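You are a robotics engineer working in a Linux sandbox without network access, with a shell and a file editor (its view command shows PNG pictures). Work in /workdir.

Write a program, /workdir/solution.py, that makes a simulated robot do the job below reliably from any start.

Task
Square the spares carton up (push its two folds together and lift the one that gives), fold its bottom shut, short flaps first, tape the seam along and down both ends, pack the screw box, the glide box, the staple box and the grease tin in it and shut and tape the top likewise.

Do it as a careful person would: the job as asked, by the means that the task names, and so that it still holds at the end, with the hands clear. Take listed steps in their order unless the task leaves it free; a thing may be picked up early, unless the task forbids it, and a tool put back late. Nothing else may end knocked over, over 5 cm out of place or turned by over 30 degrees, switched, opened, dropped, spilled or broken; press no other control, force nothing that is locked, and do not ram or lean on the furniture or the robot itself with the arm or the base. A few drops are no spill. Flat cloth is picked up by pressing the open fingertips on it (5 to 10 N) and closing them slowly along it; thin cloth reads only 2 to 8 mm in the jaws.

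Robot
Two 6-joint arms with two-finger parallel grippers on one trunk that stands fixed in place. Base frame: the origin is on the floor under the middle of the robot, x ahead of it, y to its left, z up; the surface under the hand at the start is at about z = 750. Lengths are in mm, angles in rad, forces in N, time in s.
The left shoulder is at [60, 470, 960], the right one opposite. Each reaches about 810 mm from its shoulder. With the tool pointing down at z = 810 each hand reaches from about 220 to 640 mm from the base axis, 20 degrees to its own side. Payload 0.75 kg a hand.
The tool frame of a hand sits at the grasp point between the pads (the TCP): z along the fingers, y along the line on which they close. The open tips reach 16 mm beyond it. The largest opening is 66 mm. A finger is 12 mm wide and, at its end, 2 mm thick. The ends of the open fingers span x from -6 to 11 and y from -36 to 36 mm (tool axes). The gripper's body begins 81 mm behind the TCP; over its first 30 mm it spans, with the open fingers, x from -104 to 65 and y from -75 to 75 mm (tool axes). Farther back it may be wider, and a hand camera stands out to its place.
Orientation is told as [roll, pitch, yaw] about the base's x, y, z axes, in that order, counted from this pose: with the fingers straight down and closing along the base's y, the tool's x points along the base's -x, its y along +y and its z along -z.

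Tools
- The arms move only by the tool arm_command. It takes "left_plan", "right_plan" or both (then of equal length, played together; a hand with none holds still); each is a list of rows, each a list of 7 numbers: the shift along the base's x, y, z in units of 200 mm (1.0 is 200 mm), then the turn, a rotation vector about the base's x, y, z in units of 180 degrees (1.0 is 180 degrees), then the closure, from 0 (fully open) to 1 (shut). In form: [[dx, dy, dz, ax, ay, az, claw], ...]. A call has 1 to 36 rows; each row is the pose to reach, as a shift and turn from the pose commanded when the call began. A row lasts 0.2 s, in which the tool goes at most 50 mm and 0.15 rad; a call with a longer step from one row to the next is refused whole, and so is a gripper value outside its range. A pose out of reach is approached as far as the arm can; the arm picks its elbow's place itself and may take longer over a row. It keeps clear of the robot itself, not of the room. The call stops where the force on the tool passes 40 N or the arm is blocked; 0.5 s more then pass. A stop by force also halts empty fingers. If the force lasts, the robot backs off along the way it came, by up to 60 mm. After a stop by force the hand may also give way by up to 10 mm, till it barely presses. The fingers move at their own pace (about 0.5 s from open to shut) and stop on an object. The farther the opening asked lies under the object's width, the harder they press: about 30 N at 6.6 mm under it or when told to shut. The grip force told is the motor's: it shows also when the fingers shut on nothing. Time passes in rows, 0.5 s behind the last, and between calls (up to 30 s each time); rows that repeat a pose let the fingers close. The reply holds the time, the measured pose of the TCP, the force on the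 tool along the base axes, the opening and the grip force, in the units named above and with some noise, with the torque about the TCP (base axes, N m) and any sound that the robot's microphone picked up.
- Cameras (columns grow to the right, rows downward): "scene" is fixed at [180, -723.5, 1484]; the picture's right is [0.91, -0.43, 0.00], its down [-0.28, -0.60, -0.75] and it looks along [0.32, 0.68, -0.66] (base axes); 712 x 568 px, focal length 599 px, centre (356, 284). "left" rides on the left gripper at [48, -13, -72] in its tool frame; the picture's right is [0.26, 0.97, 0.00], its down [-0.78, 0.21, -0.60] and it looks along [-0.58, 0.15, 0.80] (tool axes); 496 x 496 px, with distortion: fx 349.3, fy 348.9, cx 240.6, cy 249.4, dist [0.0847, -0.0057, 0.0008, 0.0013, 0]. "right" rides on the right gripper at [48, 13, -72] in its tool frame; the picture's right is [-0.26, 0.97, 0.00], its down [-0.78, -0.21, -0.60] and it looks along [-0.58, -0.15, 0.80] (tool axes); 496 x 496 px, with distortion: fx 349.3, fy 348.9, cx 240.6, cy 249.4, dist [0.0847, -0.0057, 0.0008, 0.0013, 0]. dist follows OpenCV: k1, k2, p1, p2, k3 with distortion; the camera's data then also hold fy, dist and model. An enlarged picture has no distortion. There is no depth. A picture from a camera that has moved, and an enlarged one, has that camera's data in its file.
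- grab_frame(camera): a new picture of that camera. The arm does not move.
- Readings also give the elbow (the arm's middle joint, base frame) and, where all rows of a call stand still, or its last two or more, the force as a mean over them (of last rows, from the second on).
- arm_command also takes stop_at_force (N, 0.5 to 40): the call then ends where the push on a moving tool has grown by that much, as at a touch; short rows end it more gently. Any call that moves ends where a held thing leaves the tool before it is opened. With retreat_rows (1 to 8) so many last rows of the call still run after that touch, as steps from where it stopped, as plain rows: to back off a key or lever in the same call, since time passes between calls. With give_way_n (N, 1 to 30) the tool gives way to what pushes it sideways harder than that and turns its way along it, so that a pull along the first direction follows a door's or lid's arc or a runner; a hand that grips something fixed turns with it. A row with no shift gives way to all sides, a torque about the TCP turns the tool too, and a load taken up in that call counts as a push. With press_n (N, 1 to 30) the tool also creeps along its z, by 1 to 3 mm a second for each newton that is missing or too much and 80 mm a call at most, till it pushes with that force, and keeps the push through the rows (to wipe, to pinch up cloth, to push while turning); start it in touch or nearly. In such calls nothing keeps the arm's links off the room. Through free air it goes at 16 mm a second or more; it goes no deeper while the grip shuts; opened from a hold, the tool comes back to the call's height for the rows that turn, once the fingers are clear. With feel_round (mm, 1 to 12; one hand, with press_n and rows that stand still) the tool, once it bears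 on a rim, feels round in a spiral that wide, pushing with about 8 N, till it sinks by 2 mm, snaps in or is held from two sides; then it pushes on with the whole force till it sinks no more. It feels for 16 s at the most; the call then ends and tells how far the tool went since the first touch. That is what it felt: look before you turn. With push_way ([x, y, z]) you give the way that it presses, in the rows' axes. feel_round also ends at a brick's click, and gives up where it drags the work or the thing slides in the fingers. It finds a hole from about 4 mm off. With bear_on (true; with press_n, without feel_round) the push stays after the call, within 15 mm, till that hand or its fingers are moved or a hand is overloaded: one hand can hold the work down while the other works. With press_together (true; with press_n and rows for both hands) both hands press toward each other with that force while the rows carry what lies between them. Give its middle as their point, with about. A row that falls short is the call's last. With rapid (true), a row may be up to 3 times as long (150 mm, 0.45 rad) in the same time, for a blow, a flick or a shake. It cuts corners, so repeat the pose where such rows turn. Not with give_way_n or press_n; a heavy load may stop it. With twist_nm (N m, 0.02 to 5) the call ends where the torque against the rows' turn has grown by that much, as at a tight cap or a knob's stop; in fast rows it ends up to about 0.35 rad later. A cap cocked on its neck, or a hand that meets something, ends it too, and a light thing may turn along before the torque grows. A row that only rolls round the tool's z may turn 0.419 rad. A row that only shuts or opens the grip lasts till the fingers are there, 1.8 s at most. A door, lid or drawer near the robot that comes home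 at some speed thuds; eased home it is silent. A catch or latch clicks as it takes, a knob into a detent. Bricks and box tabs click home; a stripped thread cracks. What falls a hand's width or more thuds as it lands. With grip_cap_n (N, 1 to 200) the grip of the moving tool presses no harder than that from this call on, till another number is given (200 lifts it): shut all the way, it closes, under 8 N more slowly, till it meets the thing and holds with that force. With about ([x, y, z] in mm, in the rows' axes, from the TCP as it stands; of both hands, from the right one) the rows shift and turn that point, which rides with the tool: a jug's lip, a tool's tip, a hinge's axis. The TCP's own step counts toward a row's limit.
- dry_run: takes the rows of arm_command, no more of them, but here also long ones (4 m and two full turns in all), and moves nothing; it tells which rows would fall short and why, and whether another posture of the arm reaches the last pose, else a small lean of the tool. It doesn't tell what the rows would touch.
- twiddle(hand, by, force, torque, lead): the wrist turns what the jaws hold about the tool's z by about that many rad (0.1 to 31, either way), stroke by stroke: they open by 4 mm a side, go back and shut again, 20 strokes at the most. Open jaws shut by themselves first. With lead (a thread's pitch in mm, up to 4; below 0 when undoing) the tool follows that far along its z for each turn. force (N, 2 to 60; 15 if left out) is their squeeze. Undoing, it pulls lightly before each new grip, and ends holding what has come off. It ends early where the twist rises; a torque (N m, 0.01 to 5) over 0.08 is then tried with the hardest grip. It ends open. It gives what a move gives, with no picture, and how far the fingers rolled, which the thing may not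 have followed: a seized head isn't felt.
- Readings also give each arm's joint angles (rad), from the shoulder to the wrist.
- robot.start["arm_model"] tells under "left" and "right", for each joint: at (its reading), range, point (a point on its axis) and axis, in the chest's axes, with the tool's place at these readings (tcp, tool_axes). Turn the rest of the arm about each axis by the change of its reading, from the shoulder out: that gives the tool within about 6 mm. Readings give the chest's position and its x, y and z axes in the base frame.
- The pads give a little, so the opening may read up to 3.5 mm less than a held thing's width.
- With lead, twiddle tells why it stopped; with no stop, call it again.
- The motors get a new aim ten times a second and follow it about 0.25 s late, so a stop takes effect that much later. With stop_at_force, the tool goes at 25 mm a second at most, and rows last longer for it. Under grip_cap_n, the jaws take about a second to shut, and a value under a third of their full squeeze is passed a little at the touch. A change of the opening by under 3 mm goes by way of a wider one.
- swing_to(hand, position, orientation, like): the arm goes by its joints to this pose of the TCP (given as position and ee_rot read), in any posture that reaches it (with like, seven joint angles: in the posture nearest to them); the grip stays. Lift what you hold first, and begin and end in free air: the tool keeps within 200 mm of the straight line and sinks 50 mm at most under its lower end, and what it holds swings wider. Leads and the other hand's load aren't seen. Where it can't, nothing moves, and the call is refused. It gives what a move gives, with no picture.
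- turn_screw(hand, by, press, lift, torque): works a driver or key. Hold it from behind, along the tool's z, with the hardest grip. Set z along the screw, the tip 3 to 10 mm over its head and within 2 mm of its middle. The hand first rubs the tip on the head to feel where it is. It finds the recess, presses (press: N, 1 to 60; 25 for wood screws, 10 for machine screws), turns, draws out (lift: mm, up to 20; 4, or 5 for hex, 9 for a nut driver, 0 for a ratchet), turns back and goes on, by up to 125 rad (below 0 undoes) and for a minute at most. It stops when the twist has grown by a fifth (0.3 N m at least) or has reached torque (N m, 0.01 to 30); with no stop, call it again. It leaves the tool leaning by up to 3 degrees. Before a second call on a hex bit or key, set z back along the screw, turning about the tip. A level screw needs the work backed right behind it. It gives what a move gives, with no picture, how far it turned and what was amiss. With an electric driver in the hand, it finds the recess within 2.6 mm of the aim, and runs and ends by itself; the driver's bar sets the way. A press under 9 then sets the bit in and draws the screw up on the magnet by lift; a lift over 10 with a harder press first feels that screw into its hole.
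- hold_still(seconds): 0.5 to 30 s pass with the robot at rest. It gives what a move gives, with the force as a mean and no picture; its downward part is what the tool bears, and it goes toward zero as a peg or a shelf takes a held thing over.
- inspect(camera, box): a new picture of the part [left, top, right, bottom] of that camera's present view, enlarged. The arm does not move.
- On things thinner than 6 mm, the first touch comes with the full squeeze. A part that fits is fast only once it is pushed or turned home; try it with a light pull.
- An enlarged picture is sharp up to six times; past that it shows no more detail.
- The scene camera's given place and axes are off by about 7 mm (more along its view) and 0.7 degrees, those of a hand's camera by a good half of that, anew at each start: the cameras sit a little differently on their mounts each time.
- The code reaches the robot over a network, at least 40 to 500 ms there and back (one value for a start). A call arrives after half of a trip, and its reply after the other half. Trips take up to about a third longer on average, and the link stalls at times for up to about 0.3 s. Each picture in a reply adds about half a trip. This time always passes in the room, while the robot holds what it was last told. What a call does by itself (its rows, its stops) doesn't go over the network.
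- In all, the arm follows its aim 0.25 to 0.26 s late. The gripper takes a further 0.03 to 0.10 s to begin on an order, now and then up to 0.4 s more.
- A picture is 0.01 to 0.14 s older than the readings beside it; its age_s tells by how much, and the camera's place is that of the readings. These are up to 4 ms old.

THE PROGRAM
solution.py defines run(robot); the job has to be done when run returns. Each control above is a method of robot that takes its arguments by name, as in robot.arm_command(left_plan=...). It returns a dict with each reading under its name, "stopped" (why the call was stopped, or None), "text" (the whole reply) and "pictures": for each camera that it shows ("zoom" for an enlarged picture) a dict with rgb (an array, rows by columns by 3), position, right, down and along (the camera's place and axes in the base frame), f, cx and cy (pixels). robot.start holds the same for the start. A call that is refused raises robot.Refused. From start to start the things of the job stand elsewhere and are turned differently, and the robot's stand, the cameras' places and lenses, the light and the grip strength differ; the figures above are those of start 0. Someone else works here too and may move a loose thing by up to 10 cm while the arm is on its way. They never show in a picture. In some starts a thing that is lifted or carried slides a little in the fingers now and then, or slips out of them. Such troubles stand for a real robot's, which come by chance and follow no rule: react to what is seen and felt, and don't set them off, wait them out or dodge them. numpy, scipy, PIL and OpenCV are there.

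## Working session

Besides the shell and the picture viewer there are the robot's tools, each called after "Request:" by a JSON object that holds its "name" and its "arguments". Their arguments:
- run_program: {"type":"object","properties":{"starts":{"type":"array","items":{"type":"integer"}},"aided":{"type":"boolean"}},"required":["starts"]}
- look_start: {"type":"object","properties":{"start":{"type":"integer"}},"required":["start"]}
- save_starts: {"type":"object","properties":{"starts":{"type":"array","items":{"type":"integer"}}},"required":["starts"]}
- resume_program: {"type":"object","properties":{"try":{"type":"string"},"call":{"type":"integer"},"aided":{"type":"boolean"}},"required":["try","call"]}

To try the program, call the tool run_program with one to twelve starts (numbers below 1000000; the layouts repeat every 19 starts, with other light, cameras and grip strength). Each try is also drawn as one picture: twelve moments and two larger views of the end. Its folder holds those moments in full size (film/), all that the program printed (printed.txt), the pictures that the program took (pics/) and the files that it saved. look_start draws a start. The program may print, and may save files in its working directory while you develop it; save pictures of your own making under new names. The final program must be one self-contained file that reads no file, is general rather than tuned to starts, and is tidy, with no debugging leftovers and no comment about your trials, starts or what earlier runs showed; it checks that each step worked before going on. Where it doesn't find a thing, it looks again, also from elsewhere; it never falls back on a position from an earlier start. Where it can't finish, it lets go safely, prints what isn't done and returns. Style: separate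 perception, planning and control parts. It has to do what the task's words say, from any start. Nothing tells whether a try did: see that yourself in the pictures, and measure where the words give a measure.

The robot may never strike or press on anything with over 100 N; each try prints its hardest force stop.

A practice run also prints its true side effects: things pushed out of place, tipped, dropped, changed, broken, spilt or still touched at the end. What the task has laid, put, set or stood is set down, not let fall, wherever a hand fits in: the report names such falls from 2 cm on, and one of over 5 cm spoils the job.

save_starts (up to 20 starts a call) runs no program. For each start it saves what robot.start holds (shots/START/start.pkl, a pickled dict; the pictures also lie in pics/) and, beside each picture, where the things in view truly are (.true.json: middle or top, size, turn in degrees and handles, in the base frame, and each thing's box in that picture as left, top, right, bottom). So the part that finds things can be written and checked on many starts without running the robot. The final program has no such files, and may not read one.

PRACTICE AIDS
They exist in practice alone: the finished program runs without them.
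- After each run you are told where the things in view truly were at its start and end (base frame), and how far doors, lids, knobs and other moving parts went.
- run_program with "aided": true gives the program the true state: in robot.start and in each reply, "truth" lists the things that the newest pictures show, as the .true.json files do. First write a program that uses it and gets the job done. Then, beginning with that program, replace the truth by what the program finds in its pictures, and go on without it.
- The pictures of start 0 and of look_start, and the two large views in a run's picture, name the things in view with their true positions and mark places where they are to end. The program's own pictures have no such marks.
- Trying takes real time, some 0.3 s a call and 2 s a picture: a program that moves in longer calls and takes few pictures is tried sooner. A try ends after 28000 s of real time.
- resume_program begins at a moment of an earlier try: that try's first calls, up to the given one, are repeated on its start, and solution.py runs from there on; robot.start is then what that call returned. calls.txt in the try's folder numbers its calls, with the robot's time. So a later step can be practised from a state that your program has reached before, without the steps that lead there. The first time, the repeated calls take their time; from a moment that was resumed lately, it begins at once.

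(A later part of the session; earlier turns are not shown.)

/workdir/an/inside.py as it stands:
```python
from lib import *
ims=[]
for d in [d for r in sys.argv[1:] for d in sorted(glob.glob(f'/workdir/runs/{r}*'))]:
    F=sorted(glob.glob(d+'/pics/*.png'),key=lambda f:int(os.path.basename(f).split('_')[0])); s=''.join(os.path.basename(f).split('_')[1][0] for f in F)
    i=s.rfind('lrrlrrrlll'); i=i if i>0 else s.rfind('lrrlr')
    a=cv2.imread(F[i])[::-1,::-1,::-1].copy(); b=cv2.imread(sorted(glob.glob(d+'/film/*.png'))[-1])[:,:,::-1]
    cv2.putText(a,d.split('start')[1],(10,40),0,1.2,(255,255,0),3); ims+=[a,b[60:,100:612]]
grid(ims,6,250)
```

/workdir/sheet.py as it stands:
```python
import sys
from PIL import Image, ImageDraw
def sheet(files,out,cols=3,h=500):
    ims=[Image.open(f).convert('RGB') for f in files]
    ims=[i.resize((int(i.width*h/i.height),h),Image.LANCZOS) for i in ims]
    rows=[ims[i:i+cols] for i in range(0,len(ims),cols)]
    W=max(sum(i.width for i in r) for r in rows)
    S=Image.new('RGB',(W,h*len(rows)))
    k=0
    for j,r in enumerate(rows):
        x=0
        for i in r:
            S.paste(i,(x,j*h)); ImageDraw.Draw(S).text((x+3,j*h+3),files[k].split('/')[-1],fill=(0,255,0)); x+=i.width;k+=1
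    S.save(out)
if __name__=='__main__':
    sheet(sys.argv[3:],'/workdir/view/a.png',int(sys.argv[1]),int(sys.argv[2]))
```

```bash
cd /workdir && cat src/g_arms.py; grep -n -i "gun" src/f_plan.py src/c_things.py src/h_eyes.py src/e_ways.py | cut -c1-170
```

```text
# ======================================================================================
# Control: the arms
# ======================================================================================

class Arms:
    """Moves the hands in true coordinates: undoes the zero errors and the joints' lag, and makes the rows."""

    LAG = 6.3e-5  # rad by which a rising joint trails its command, for each mm of lever on it

    def __init__(self, robot):
        self.robot, self.last = robot, robot.start
        self.calibration = Calibration(robot.start)
        self.sent, self.aim, self.rising, self.lead, self.flipped = {}, {}, {}, {}, {}
        self.claw, self.load, self.astray = dict.fromkeys(SIDES, 0.0), dict.fromkeys(SIDES, NOTHING), set()
        for side in SIDES:
            self._rest(side)

    def _rest(self, side):
        """Takes the readings for the command, which is then known only roughly."""
        self.astray.add(side)
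        self.sent[side], self.aim[side] = read_pose(self.last, side), joint_angles(self.last, side)
        self.rising[side], self.lead[side], self.flipped[side] = np.zeros(2), np.zeros(6), self.aim[side][4] < 0

    def _take_reply(self, reply):
        self.last = reply
        why = reply['stopped'] or next((key for key in reply if 'out of reach' in key), None)
        if why:
            for side in SIDES:
                self._rest(side)
            raise (Slip if 'left the tool' in str(why) else Trouble)(why)

    def pose(self, side):
        return self.calibration.hand(side, joint_angles(self.last, side))

    def command(self, side):
        return self.calibration.hand(side, self.aim[side])

    def opening(self, side):
        return self.last[side + '_opening']

    def holds(self, side):
        return len(self.load[side]) > 0 and self.opening(side) > 12

    def look(self, side):
        data = self.robot.grab_frame(camera=side)['pictures'][side]
        joints = posture(side, camera_pose(data) @ self.calibration.mount[side].inv(), self.flipped[side])
        return self.calibration.place(Picture(data, side, joints, self.opening(side)))

    def swing(self, side, joints):
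        """Goes to these readings of the joints, and so gives the command a known value."""
        goal = forward(side, joints)
        angles = Rotation.from_matrix(goal.R @ TOOL_DOWN).as_euler('xyz')
        self._take_reply(self.robot.swing_to(hand=side, position=goal.p.tolist(), orientation=angles.tolist(),
                                             like=np.insert(joints, 2, 0).tolist()))
        self._rest(side)
        self.sent[side], self.aim[side] = goal, np.array(joints, float)
        self.astray.remove(side)

    def _lead_rising_joints(self, side, pose):
        """The command that takes the hand on to this pose."""
        q = self.calibration.readings(side, pose, self.flipped[side])
        self.rising[side] = np.clip(self.rising[side] - (q - self.aim[side])[1:3] / 0.004, 0, 1)
        self.aim[side] = q
        lever = (pose.p - 110 * pose.R[:, 2] - SHOULDER[side])[:2] @ vec(math.cos(q[0]), END[side] * math.sin(q[0]))
        levers = vec(lever, lever - 59.5 * math.cos(q[1]) - 300 * math.sin(q[1]))
        return forward(side, np.clip(q - np.r_[0, self.LAG * levers * self.rising[side], 0, 0, 0], *JOINT_RANGE.T))

    @staticmethod
    def _divide(ways, step, twist):
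        """Cuts ways of equal length, each with its start, into even steps."""
        steps = {side: [] for side in ways}
        for i in range(len(next(iter(ways.values()))) - 1):
            gaps = [way[i].gap(way[i + 1]) for way in ways.values()]
            n = max(1, math.ceil(max(max(d / step, a / twist) for d, a in gaps)))
            for side, way in ways.items():
                steps[side] += [way[i].toward(way[i + 1], (k + 1) / n) for k in range(n)]
        return steps

    def _row(self, side, pose):
        base = self.sent[side]
        return np.round(np.r_[(pose.p - base.p) / 200, rotvec(pose.R @ base.R.T) / math.pi, self.claw[side]], 8).tolist()

    @staticmethod
    def _ways(left, right):
        return {side: [way] if isinstance(way, Pose) else list(way) for side, way in zip(SIDES, (left, right)) if way is not None}

    def move(self, left=None, right=None, step=36.0, twist=0.125, claw=None, hold=0, **options):
        """Both hands pass their way points together, and then stand still for so many rows."""
        ways = self._ways(left, right)
        self.lead.update({side: np.zeros(6) for side in ways})
        self.claw.update(claw or {})
        for side, closure in (claw or {}).items():
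            ways.setdefault(side, [self.command(side)])
            self.load[side] = self.load[side] if closure > 0.5 else NOTHING
        count = max(len(way) for way in ways.values())
        rows = self._divide({s: [self.command(s)] + way + way[-1:] * (count - len(way)) for s, way in ways.items()}, step, twist)
        rows = self._divide({s: [self.sent[s]] + [self._lead_rising_joints(s, pose) for pose in r] for s, r in rows.items()}, 49, 0.148)
        rows = {s: r + r[-1:] * hold for s, r in rows.items()}
        while next(iter(rows.values())):
            n = min(next((k for k, pose in enumerate(r[:36]) if self.sent[s].gap(pose)[1] > 2.9), 36) for s, r in rows.items())
            self._take_reply(self.robot.arm_command(**{s + '_plan': [self._row(s, pose) for pose in r[:n]] for s, r in rows.items()}, **options))
            self.sent.update({s: r[:n][-1] for s, r in rows.items()})
            rows = {s: r[n:] for s, r in rows.items()}

    def together(self, pairs, **options):
        self.move(*zip(*pairs), **options)

    def go(self, side, way, **options):
        self.move(**{side: way}, **options)

    def grip(self, side, closure, **options):
        self.move(claw={side: closure}, **options)

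    def travel(self, height, left=None, right=None, flipped=False, **options):
        """Goes to the goals over all that is below this height. Wrists flip with the arms drawn back."""
        goals = {side: goal for side, goal in zip(SIDES, (left, right)) if goal}
        flipping = [side for side in goals if self.flipped[side] != flipped]
        if flipping:
            pitch = 0.4 if flipped else -0.4
            self.travel(height, **{side: forward(side, (*PARKED, 0, pitch, 0)) for side in flipping}, flipped=not flipped)
            for side in flipping:
                self.swing(side, (*PARKED, 0, -pitch, 0))
        for side in sorted(self.astray & set(goals)):
            self.go(side, within_reach(side, lifted(self.command(side), height + 15, self.load[side]), 580))
            self.swing(side, self.aim[side])
        self.move(**{side: way_over(side, self.command(side), goal, flipped, height, self.load[side]) for side, goal in goals.items()}, **options)

    def track(self, left=None, right=None, gain=0.9, again=0, tol=2.0, free=0 * Z, **options):
        """Passes the way points one by one, each led by what the readings have lagged so far, but for the free direction."""
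        ways = self._ways(left, right)
        count, leads = len(next(iter(ways.values()))), {side: self.lead[side] for side in ways}
        for i in range(count + again):
            aims, worst = {side: way[min(i, count - 1)] for side, way in ways.items()}, 0
            self.move(**{side: Pose(q.p + leads[side][:3], spin(leads[side][3:]) @ q.R) for side, q in aims.items()}, **options)
            for side, goal in aims.items():
                now = self.pose(side)
                miss = goal.p - now.p - free * ((goal.p - now.p) @ free)
                lead = leads[side] + gain * np.r_[miss, 0.7 * rotvec(goal.R @ now.R.T)]
                self.lead[side] = leads[side] = np.clip(lead, *np.outer((-1, 1), [30] * 3 + [0.1] * 3))
                worst = max(worst, np.linalg.norm(miss))
            if i >= count - 1 and worst < tol:
                break

    def touch_down(self, depth, **starts):
        """Lowers the hands from these commands till each is held up."""
        for down in range(0, depth + 1, 3):
            self.move(**{side: pose - down * Z for side, pose in starts.items()}, step=4, hold=1)
            starts = {side: pose for side, pose in starts.items() if self.pose(side).p[2] - self.command(side).p[2] < 2.5}
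            if not starts:
                return
        raise Trouble('no ground was felt')

    def park(self, height, *sides):
        for side in sides:
            self.travel(height, **{side: forward(side, (*PARKED, 0, 0.5, 0))})


src/f_plan.py:104:        """The seam points at the left shoulder: so the right arm can take the tape gun over both ends."""
src/f_plan.py:112:        """Its room for the gun counts too: that sticks out beyond the right end, toward the tall things."""
src/f_plan.py:193:def gun_grip(slant):
src/f_plan.py:194:    """The right hand on the gun's handle, in the gun's frame; the fingers slant toward the nose."""
src/f_plan.py:198:UPRIGHT = 8  # the hand's slant as it lifts the gun
src/f_plan.py:199:GUN_HOLD = gun_grip(46.5) + vec(0, -0.5, -9)  # once the gun has sagged against the hand
src/f_plan.py:200:GUN_POINTS = block((310, 125, 58), (-141.5, 50.5, 0))
src/f_plan.py:205:    return hold.p[0] > GUN_HOLD.p[0] - 10 and np.all(np.less(hold.gap(GUN_HOLD), (20, 0.2)))
src/f_plan.py:208:def on_gun(gun):
src/f_plan.py:209:    """The hand on the lying gun. Near the arm's base it leans away, to keep its camera off that."""
src/f_plan.py:210:    reach = np.linalg.norm((gun @ GUN_HOLD.p - SHOULDER['right'])[:2])
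src/f_plan.py:211:    return gun @ gun_grip(np.clip((reach - 235) / 2.5, -18, UPRIGHT))
src/f_plan.py:214:def gun_arc(gun, hold, more=0):
src/f_plan.py:215:    """The hand's way from the lying gun to where that, held so, rests on its nose alone, or by so many degrees more."""
src/f_plan.py:216:    grip, nose = on_gun(gun @ Pose(max(hold.p[0] - GUN_HOLD.p[0], -40) * X)), gun @ vec(6, 0, -29)
src/f_plan.py:218:    return [Pose(grip.toward(gun @ hold, share).turned(gun.R[:, 1], share * tilt, nose).p, grip.toward(gun @ gun_grip(UPRIGHT), share).R)
src/f_plan.py:222:def gun_to_take(gun, calibration):
src/f_plan.py:223:    """The gun's frame, turned about the grip as far as it takes to keep the wrist off its stop."""
src/f_plan.py:225:        roll = calibration.readings('right', on_gun(frame), False)[5]
src/f_plan.py:226:        return frame.gap(gun)[1] + 10 * max(0, abs(roll) - 2.98)
src/f_plan.py:228:    return min((gun.turned(Z, angle, on_gun(gun).p) for angle in range(-14, 15)), key=cost)
src/f_plan.py:232:    """The way of the gun's roller: up the right end wall, along the seam and down the left end wall.
src/f_plan.py:234:    A way point holds the roller's place along the seam and over the top, the gun's lean toward the right end,
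src/f_plan.py:238:    PLAY = {1: vec(-3.5, -1, 9), -1: vec(12, -6.5, -9)}  # degrees by which the gun turns between the pads, either way
src/f_plan.py:254:    def gun(self, a, z, lean):
src/f_plan.py:255:        """Aimed beyond the seam by as much as the loaded gun hangs toward the hand."""
src/f_plan.py:261:        """Where the hand is while the roller pushes. The gun is canted so that its handle stays against the hand."""
src/f_plan.py:262:        gun, force = self.gun(a, z, lean), self.box.R @ vec(push, 0, lift)
src/f_plan.py:263:        gun = gun.turned(gun.R[:, 1], 1.5, gun.p)
src/f_plan.py:264:        grip = gun @ self.hold.p
src/f_plan.py:265:        torque = np.cross(gun.p - grip, force + 2.0 * Z) @ gun.R[:, 2] / 1000
src/f_plan.py:267:        return gun.turned(gun.R @ play, -np.linalg.norm(play) * math.tanh(abs(torque) / 0.8), grip) @ self.hold
src/c_things.py:141:class Gun(Shape):
src/c_things.py:142:    """The tape gun on its side; its place is that of its roll. Its own frame lies in the roller, with x toward the nose.
src/c_things.py:146:    name, colour, spread = 'tape gun', 'orange', vec(30, 30, 1.5, 15, 3)
src/c_things.py:164:class HeldGun(Shape):
src/c_things.py:165:    """The gun in a hand; its state is the shift and the turn (in degrees) by which it differs from the hold it should have."""
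src/c_things.py:187:        return [(colour, self.frame @ part) for colour, part in Gun.PARTS]
src/h_eyes.py:56:    def hold_on_gun(self, height):
src/h_eyes.py:57:        """How the right hand holds the gun, if the left camera can see that."""
src/h_eyes.py:58:        guess = HeldGun(self.arms.pose('right'), GUN_HOLD)
src/h_eyes.py:62:        gun = best_of([refine(guess, self.pictures, (24, 16, 10, 6, 4, 3, 3))], self.pictures)
src/h_eyes.py:63:        return gun and gun.hold
```

```bash
cd /workdir; time ./py an/final.py 113 && cp view/a.png view/tapes113.png && ./py an/inside.py 113 && cp view/a.png view/inside113.png; ls runs/113_start182/pics/*.png | xargs -n1 basename | sort -n | tr '\n' ' '
```

```text
113_start171 ['[1. 1. 1.]', '[1. 1. 1.]']
113_start172 ['[1. 1. 1.]', '[1. 1. 1.]']
113_start173 ['[1. 1. 1.]', '[1. 1. 1.]']
113_start174 ['[1. 1. 1.]', '[1. 1. 1.]']
113_start175 ['[1. 1. 1.]', '[1. 1. 1.]']
113_start176 ['[1. 1. 1.]', '[1. 1. 1.]']
113_start177 ['[1. 1. 1.]', '[1. 1. 1.]']
113_start178 ['[1. 1. 1.]', '[1. 1. 1.]']
113_start179 ['[1. 1. 1.]', '[1. 1. 1.]']
113_start180 ['[1. 1. 1.]', '[1. 1. 1.]']
113_start181 ['[1. 1. 1.]', '[1. 1. 1.]']
113_start182 ['[1. 1. 1.]', '[1. 1. 1.]']
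000_left.png 000_right.png 000_scene.png 005_left.png 006_right.png 008_left.png 009_right.png 012_left.png 013_right.png 016_left.png 017_right.png 019_left.png 020_right.png 023_left.png 024_right.png 027_left.png 028_right.png 031_left.png 032_right.png 035_left.png 038_right.png 041_left.png 042_right.png 073_left.png 074_right.png 095_left.png 096_right.png 116_left.png 117_right.png 132_left.png 133_right.png 156_left.png 157_right.png 159_right.png 163_right.png 179_left.png 180_right.png 182_right.png 186_right.png 196_left.png 198_left.png 200_left.png 235_left.png 238_left.png 250_left.png 251_right.png 253_right.png 273_left.png 274_right.png 292_left.png 293_right.png 303_left.png 304_right.png 311_left.png 312_right.png 316_left.png 319_left.png 336_right.png 339_right.png 357_right.png 360_left.png 361_right.png 364_left.png 367_left.png 385_right.png 388_right.png 406_right.png 409_left.png 410_right.png 413_left.png 416_left.png 434_right.png 437_right.png 455_right.png 457_left.png 458_right.png 462_left.png 464_left.png 467_left.png 485_right.png 488_right.png 507_right.png 509_left.png 510_right.png 527_right.png 571_left.png 572_right.png 574_right.png 577_right.png 586_left.png 588_left.png 594_left.png 596_left.png 607_left.png 609_left.png 621_left.png 623_left.png 634_left.png 636_left.png 648_left.png 650_left.png 660_left.png 661_right.png 663_right.png 666_right.png 677_left.png 679_left.png 681_left.png 714_left.png 716_left.png 727_left.png 728_right.png 731_right.png 
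real	2m44.843s
user	3m53.639s
sys	0m8.750s
```

View /workdir/view/tapes113.png

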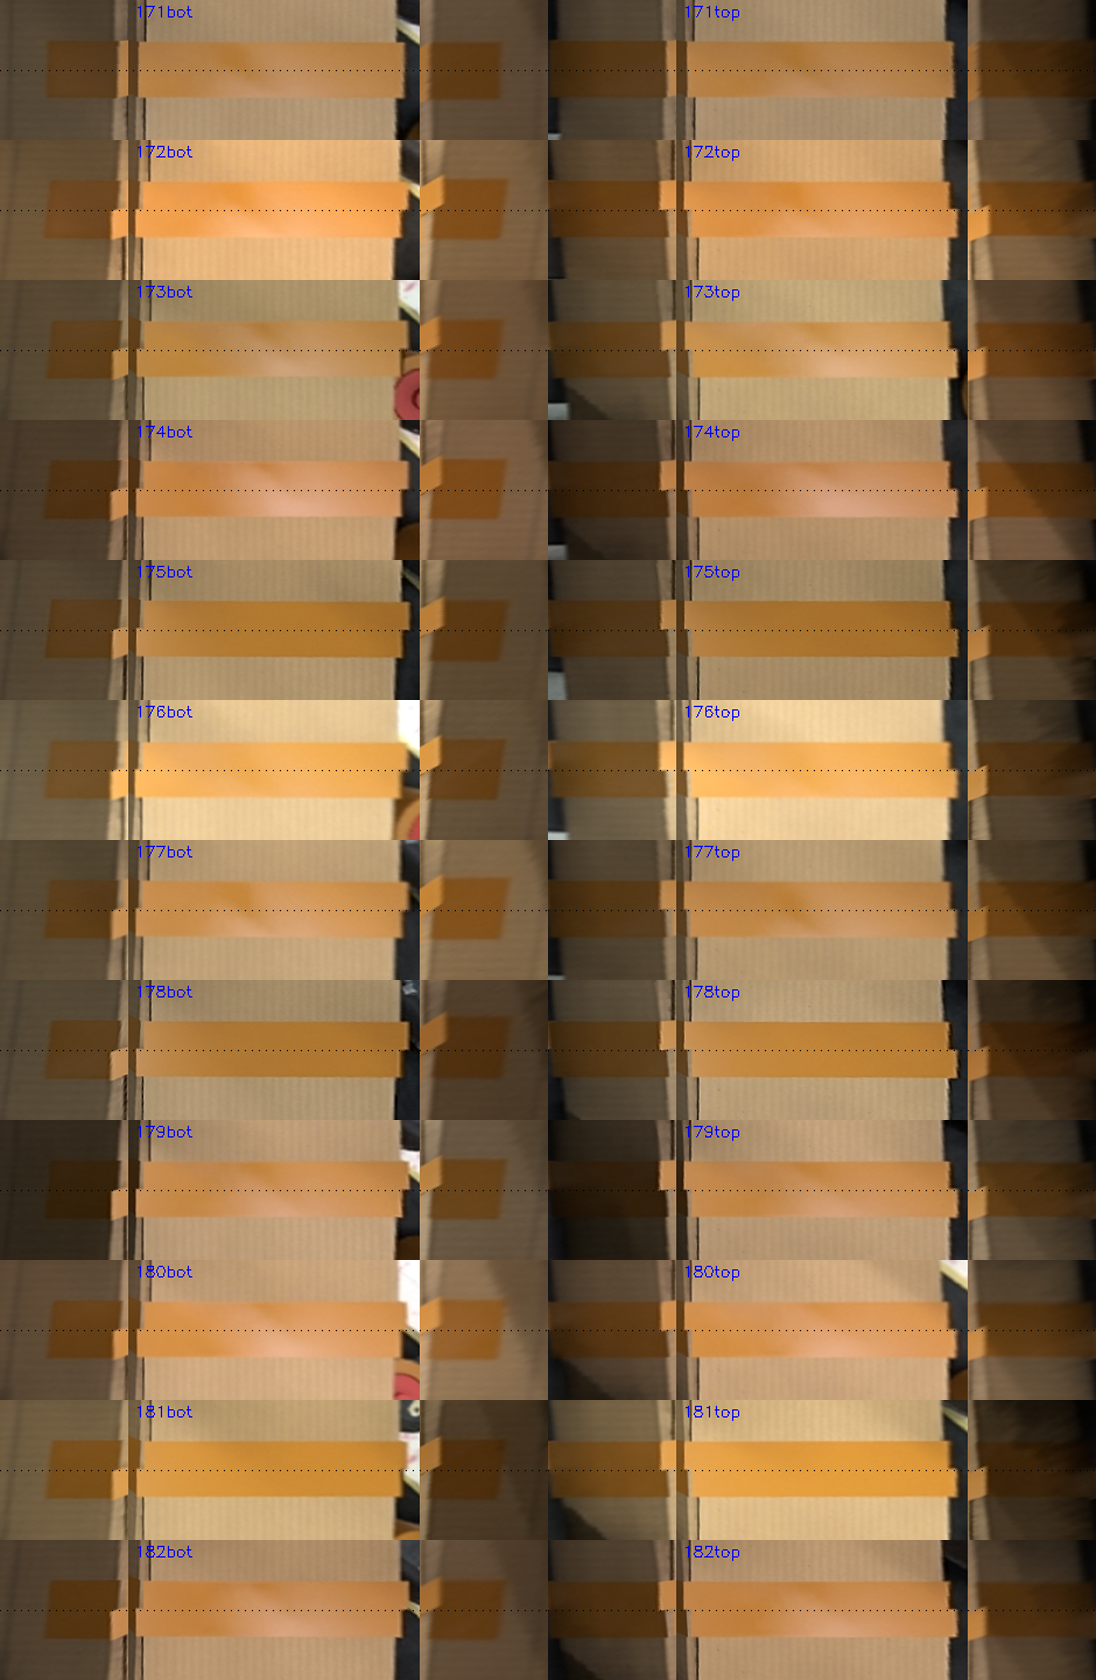

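View /workdir/view/inside113.png

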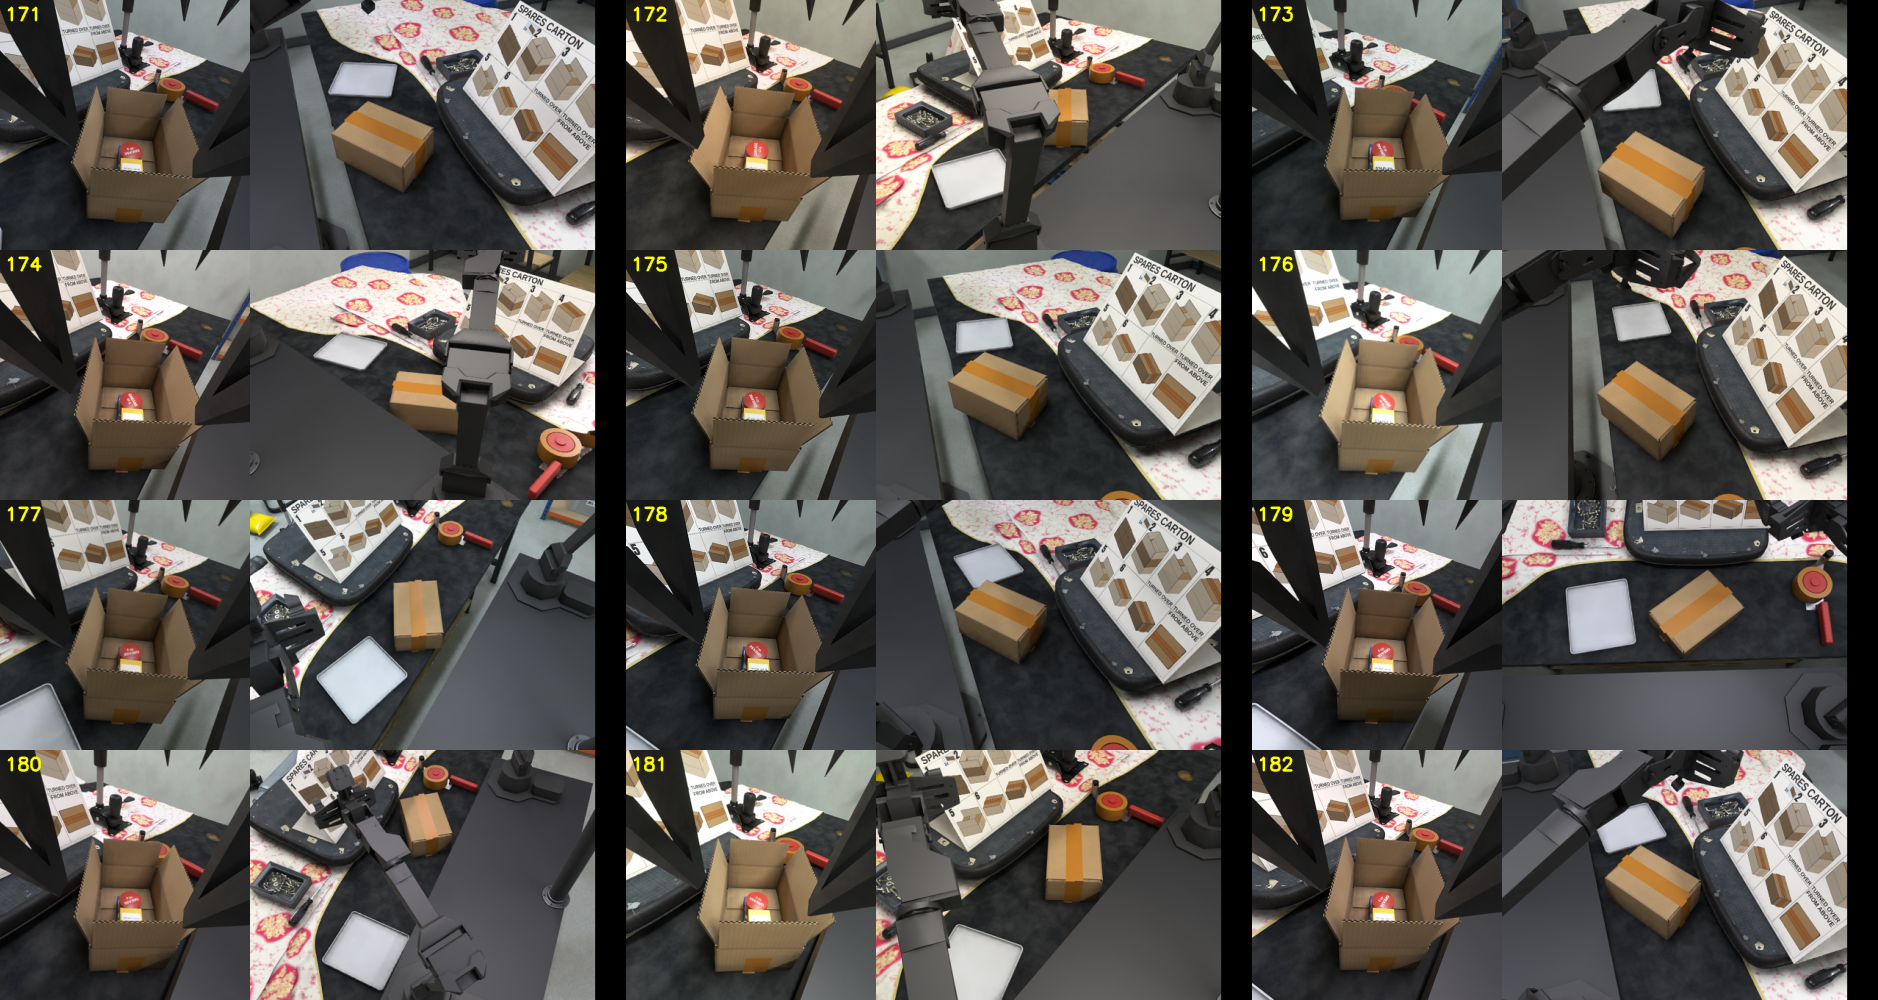

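```bash
cd /workdir && d=runs/113_start182/pics; python3 sheet.py 4 380 $d/196_left.png $d/198_left.png $d/586_left.png $d/588_left.png $d/594_left.png $d/596_left.png $d/648_left.png $d/650_left.png $d/660_left.png $d/661_right.png $d/663_right.png $d/731_right.png; cp view/a.png view/gun182.png; sed -n 520,625p runs/113_start182/calls.txt | tr '\n' ';'
```

```text
520 1038.4 s grab_frame;521 1047.0 s arm_command;522 1047.1 s grab_frame;523 1053.6 s arm_command;524 1055.5 s arm_command;525 1055.7 s grab_frame;526 1057.3 s arm_command;527 1058.4 s arm_command;528 1063.3 s arm_command;529 1068.2 s arm_command;530 1069.7 s arm_command;531 1077.3 s arm_command;532 1080.1 s arm_command;533 1083.0 s arm_command;534 1083.2 s grab_frame;535 1086.3 s arm_command;536 1086.5 s grab_frame;537 1092.1 s arm_command;538 1099.0 s arm_command;539 1101.9 s arm_command;540 1105.5 s arm_command;541 1105.7 s grab_frame;542 1109.5 s arm_command;543 1109.6 s grab_frame;544 1118.5 s arm_command;545 1120.7 s arm_command;546 1121.9 s arm_command;547 1123.6 s arm_command;548 1125.1 s arm_command;549 1126.0 s swing_to;550 1127.7 s arm_command;551 1128.5 s arm_command;552 1129.4 s swing_to;553 1135.4 s arm_command;554 1135.5 s grab_frame;555 1139.3 s arm_command;556 1139.4 s grab_frame;557 1148.0 s arm_command;558 1150.3 s arm_command;559 1151.6 s arm_command;560 1153.6 s arm_command;561 1155.1 s arm_command;562 1156.0 s swing_to;563 1157.5 s arm_command;564 1158.4 s arm_command;565 1159.3 s swing_to;566 1164.9 s arm_command;567 1165.1 s grab_frame;568 1168.9 s arm_command;569 1169.1 s grab_frame;570 1177.5 s arm_command;571 1179.7 s arm_command;572 1181.3 s arm_command;573 1182.7 s arm_command;574 1184.4 s arm_command;575 1185.3 s swing_to;576 1187.0 s arm_command;577 1187.9 s arm_command;578 1188.8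 s swing_to;579 1194.5 s arm_command;580 1194.7 s grab_frame;581 1198.5 s arm_command;582 1198.6 s grab_frame;583 1207.1 s arm_command;584 1209.3 s arm_command;585 1210.9 s arm_command;586 1212.7 s arm_command;587 1214.3 s arm_command;588 1215.2 s swing_to;589 1216.9 s arm_command;590 1217.7 s arm_command;591 1218.6 s swing_to;592 1224.5 s arm_command;593 1224.7 s grab_frame;594 1228.5 s arm_command;595 1228.6 s grab_frame;596 1237.2 s arm_command;597 1239.5 s arm_command;598 1241.1 s arm_command;599 1242.0 s arm_command;600 1242.9 s swing_to;601 1244.6 s arm_command;602 1245.5 s swing_to;603 1251.8 s arm_command;604 1256.9 s arm_command;605 1257.1 s grab_frame;606 1257.3 s grab_frame;607 1265.4 s arm_command;608 1265.6 s grab_frame;609 1272.3 s arm_command;610 1274.4 s arm_command;611 1274.5 s grab_frame;612 1276.2 s arm_command;613 1277.3 s arm_command;614 1278.2 s arm_command;615 1283.1 s arm_command;616 1287.6 s arm_command;617 1289.0 s arm_command;618 1296.2 s arm_command;619 1299.5 s arm_command;620 1302.4 s arm_command;621 1302.6 s grab_frame;622 1305.7 s arm_command;623 1305.9 s grab_frame;624 1309.0 s arm_command;625 1309.1 s grab_frame;
```

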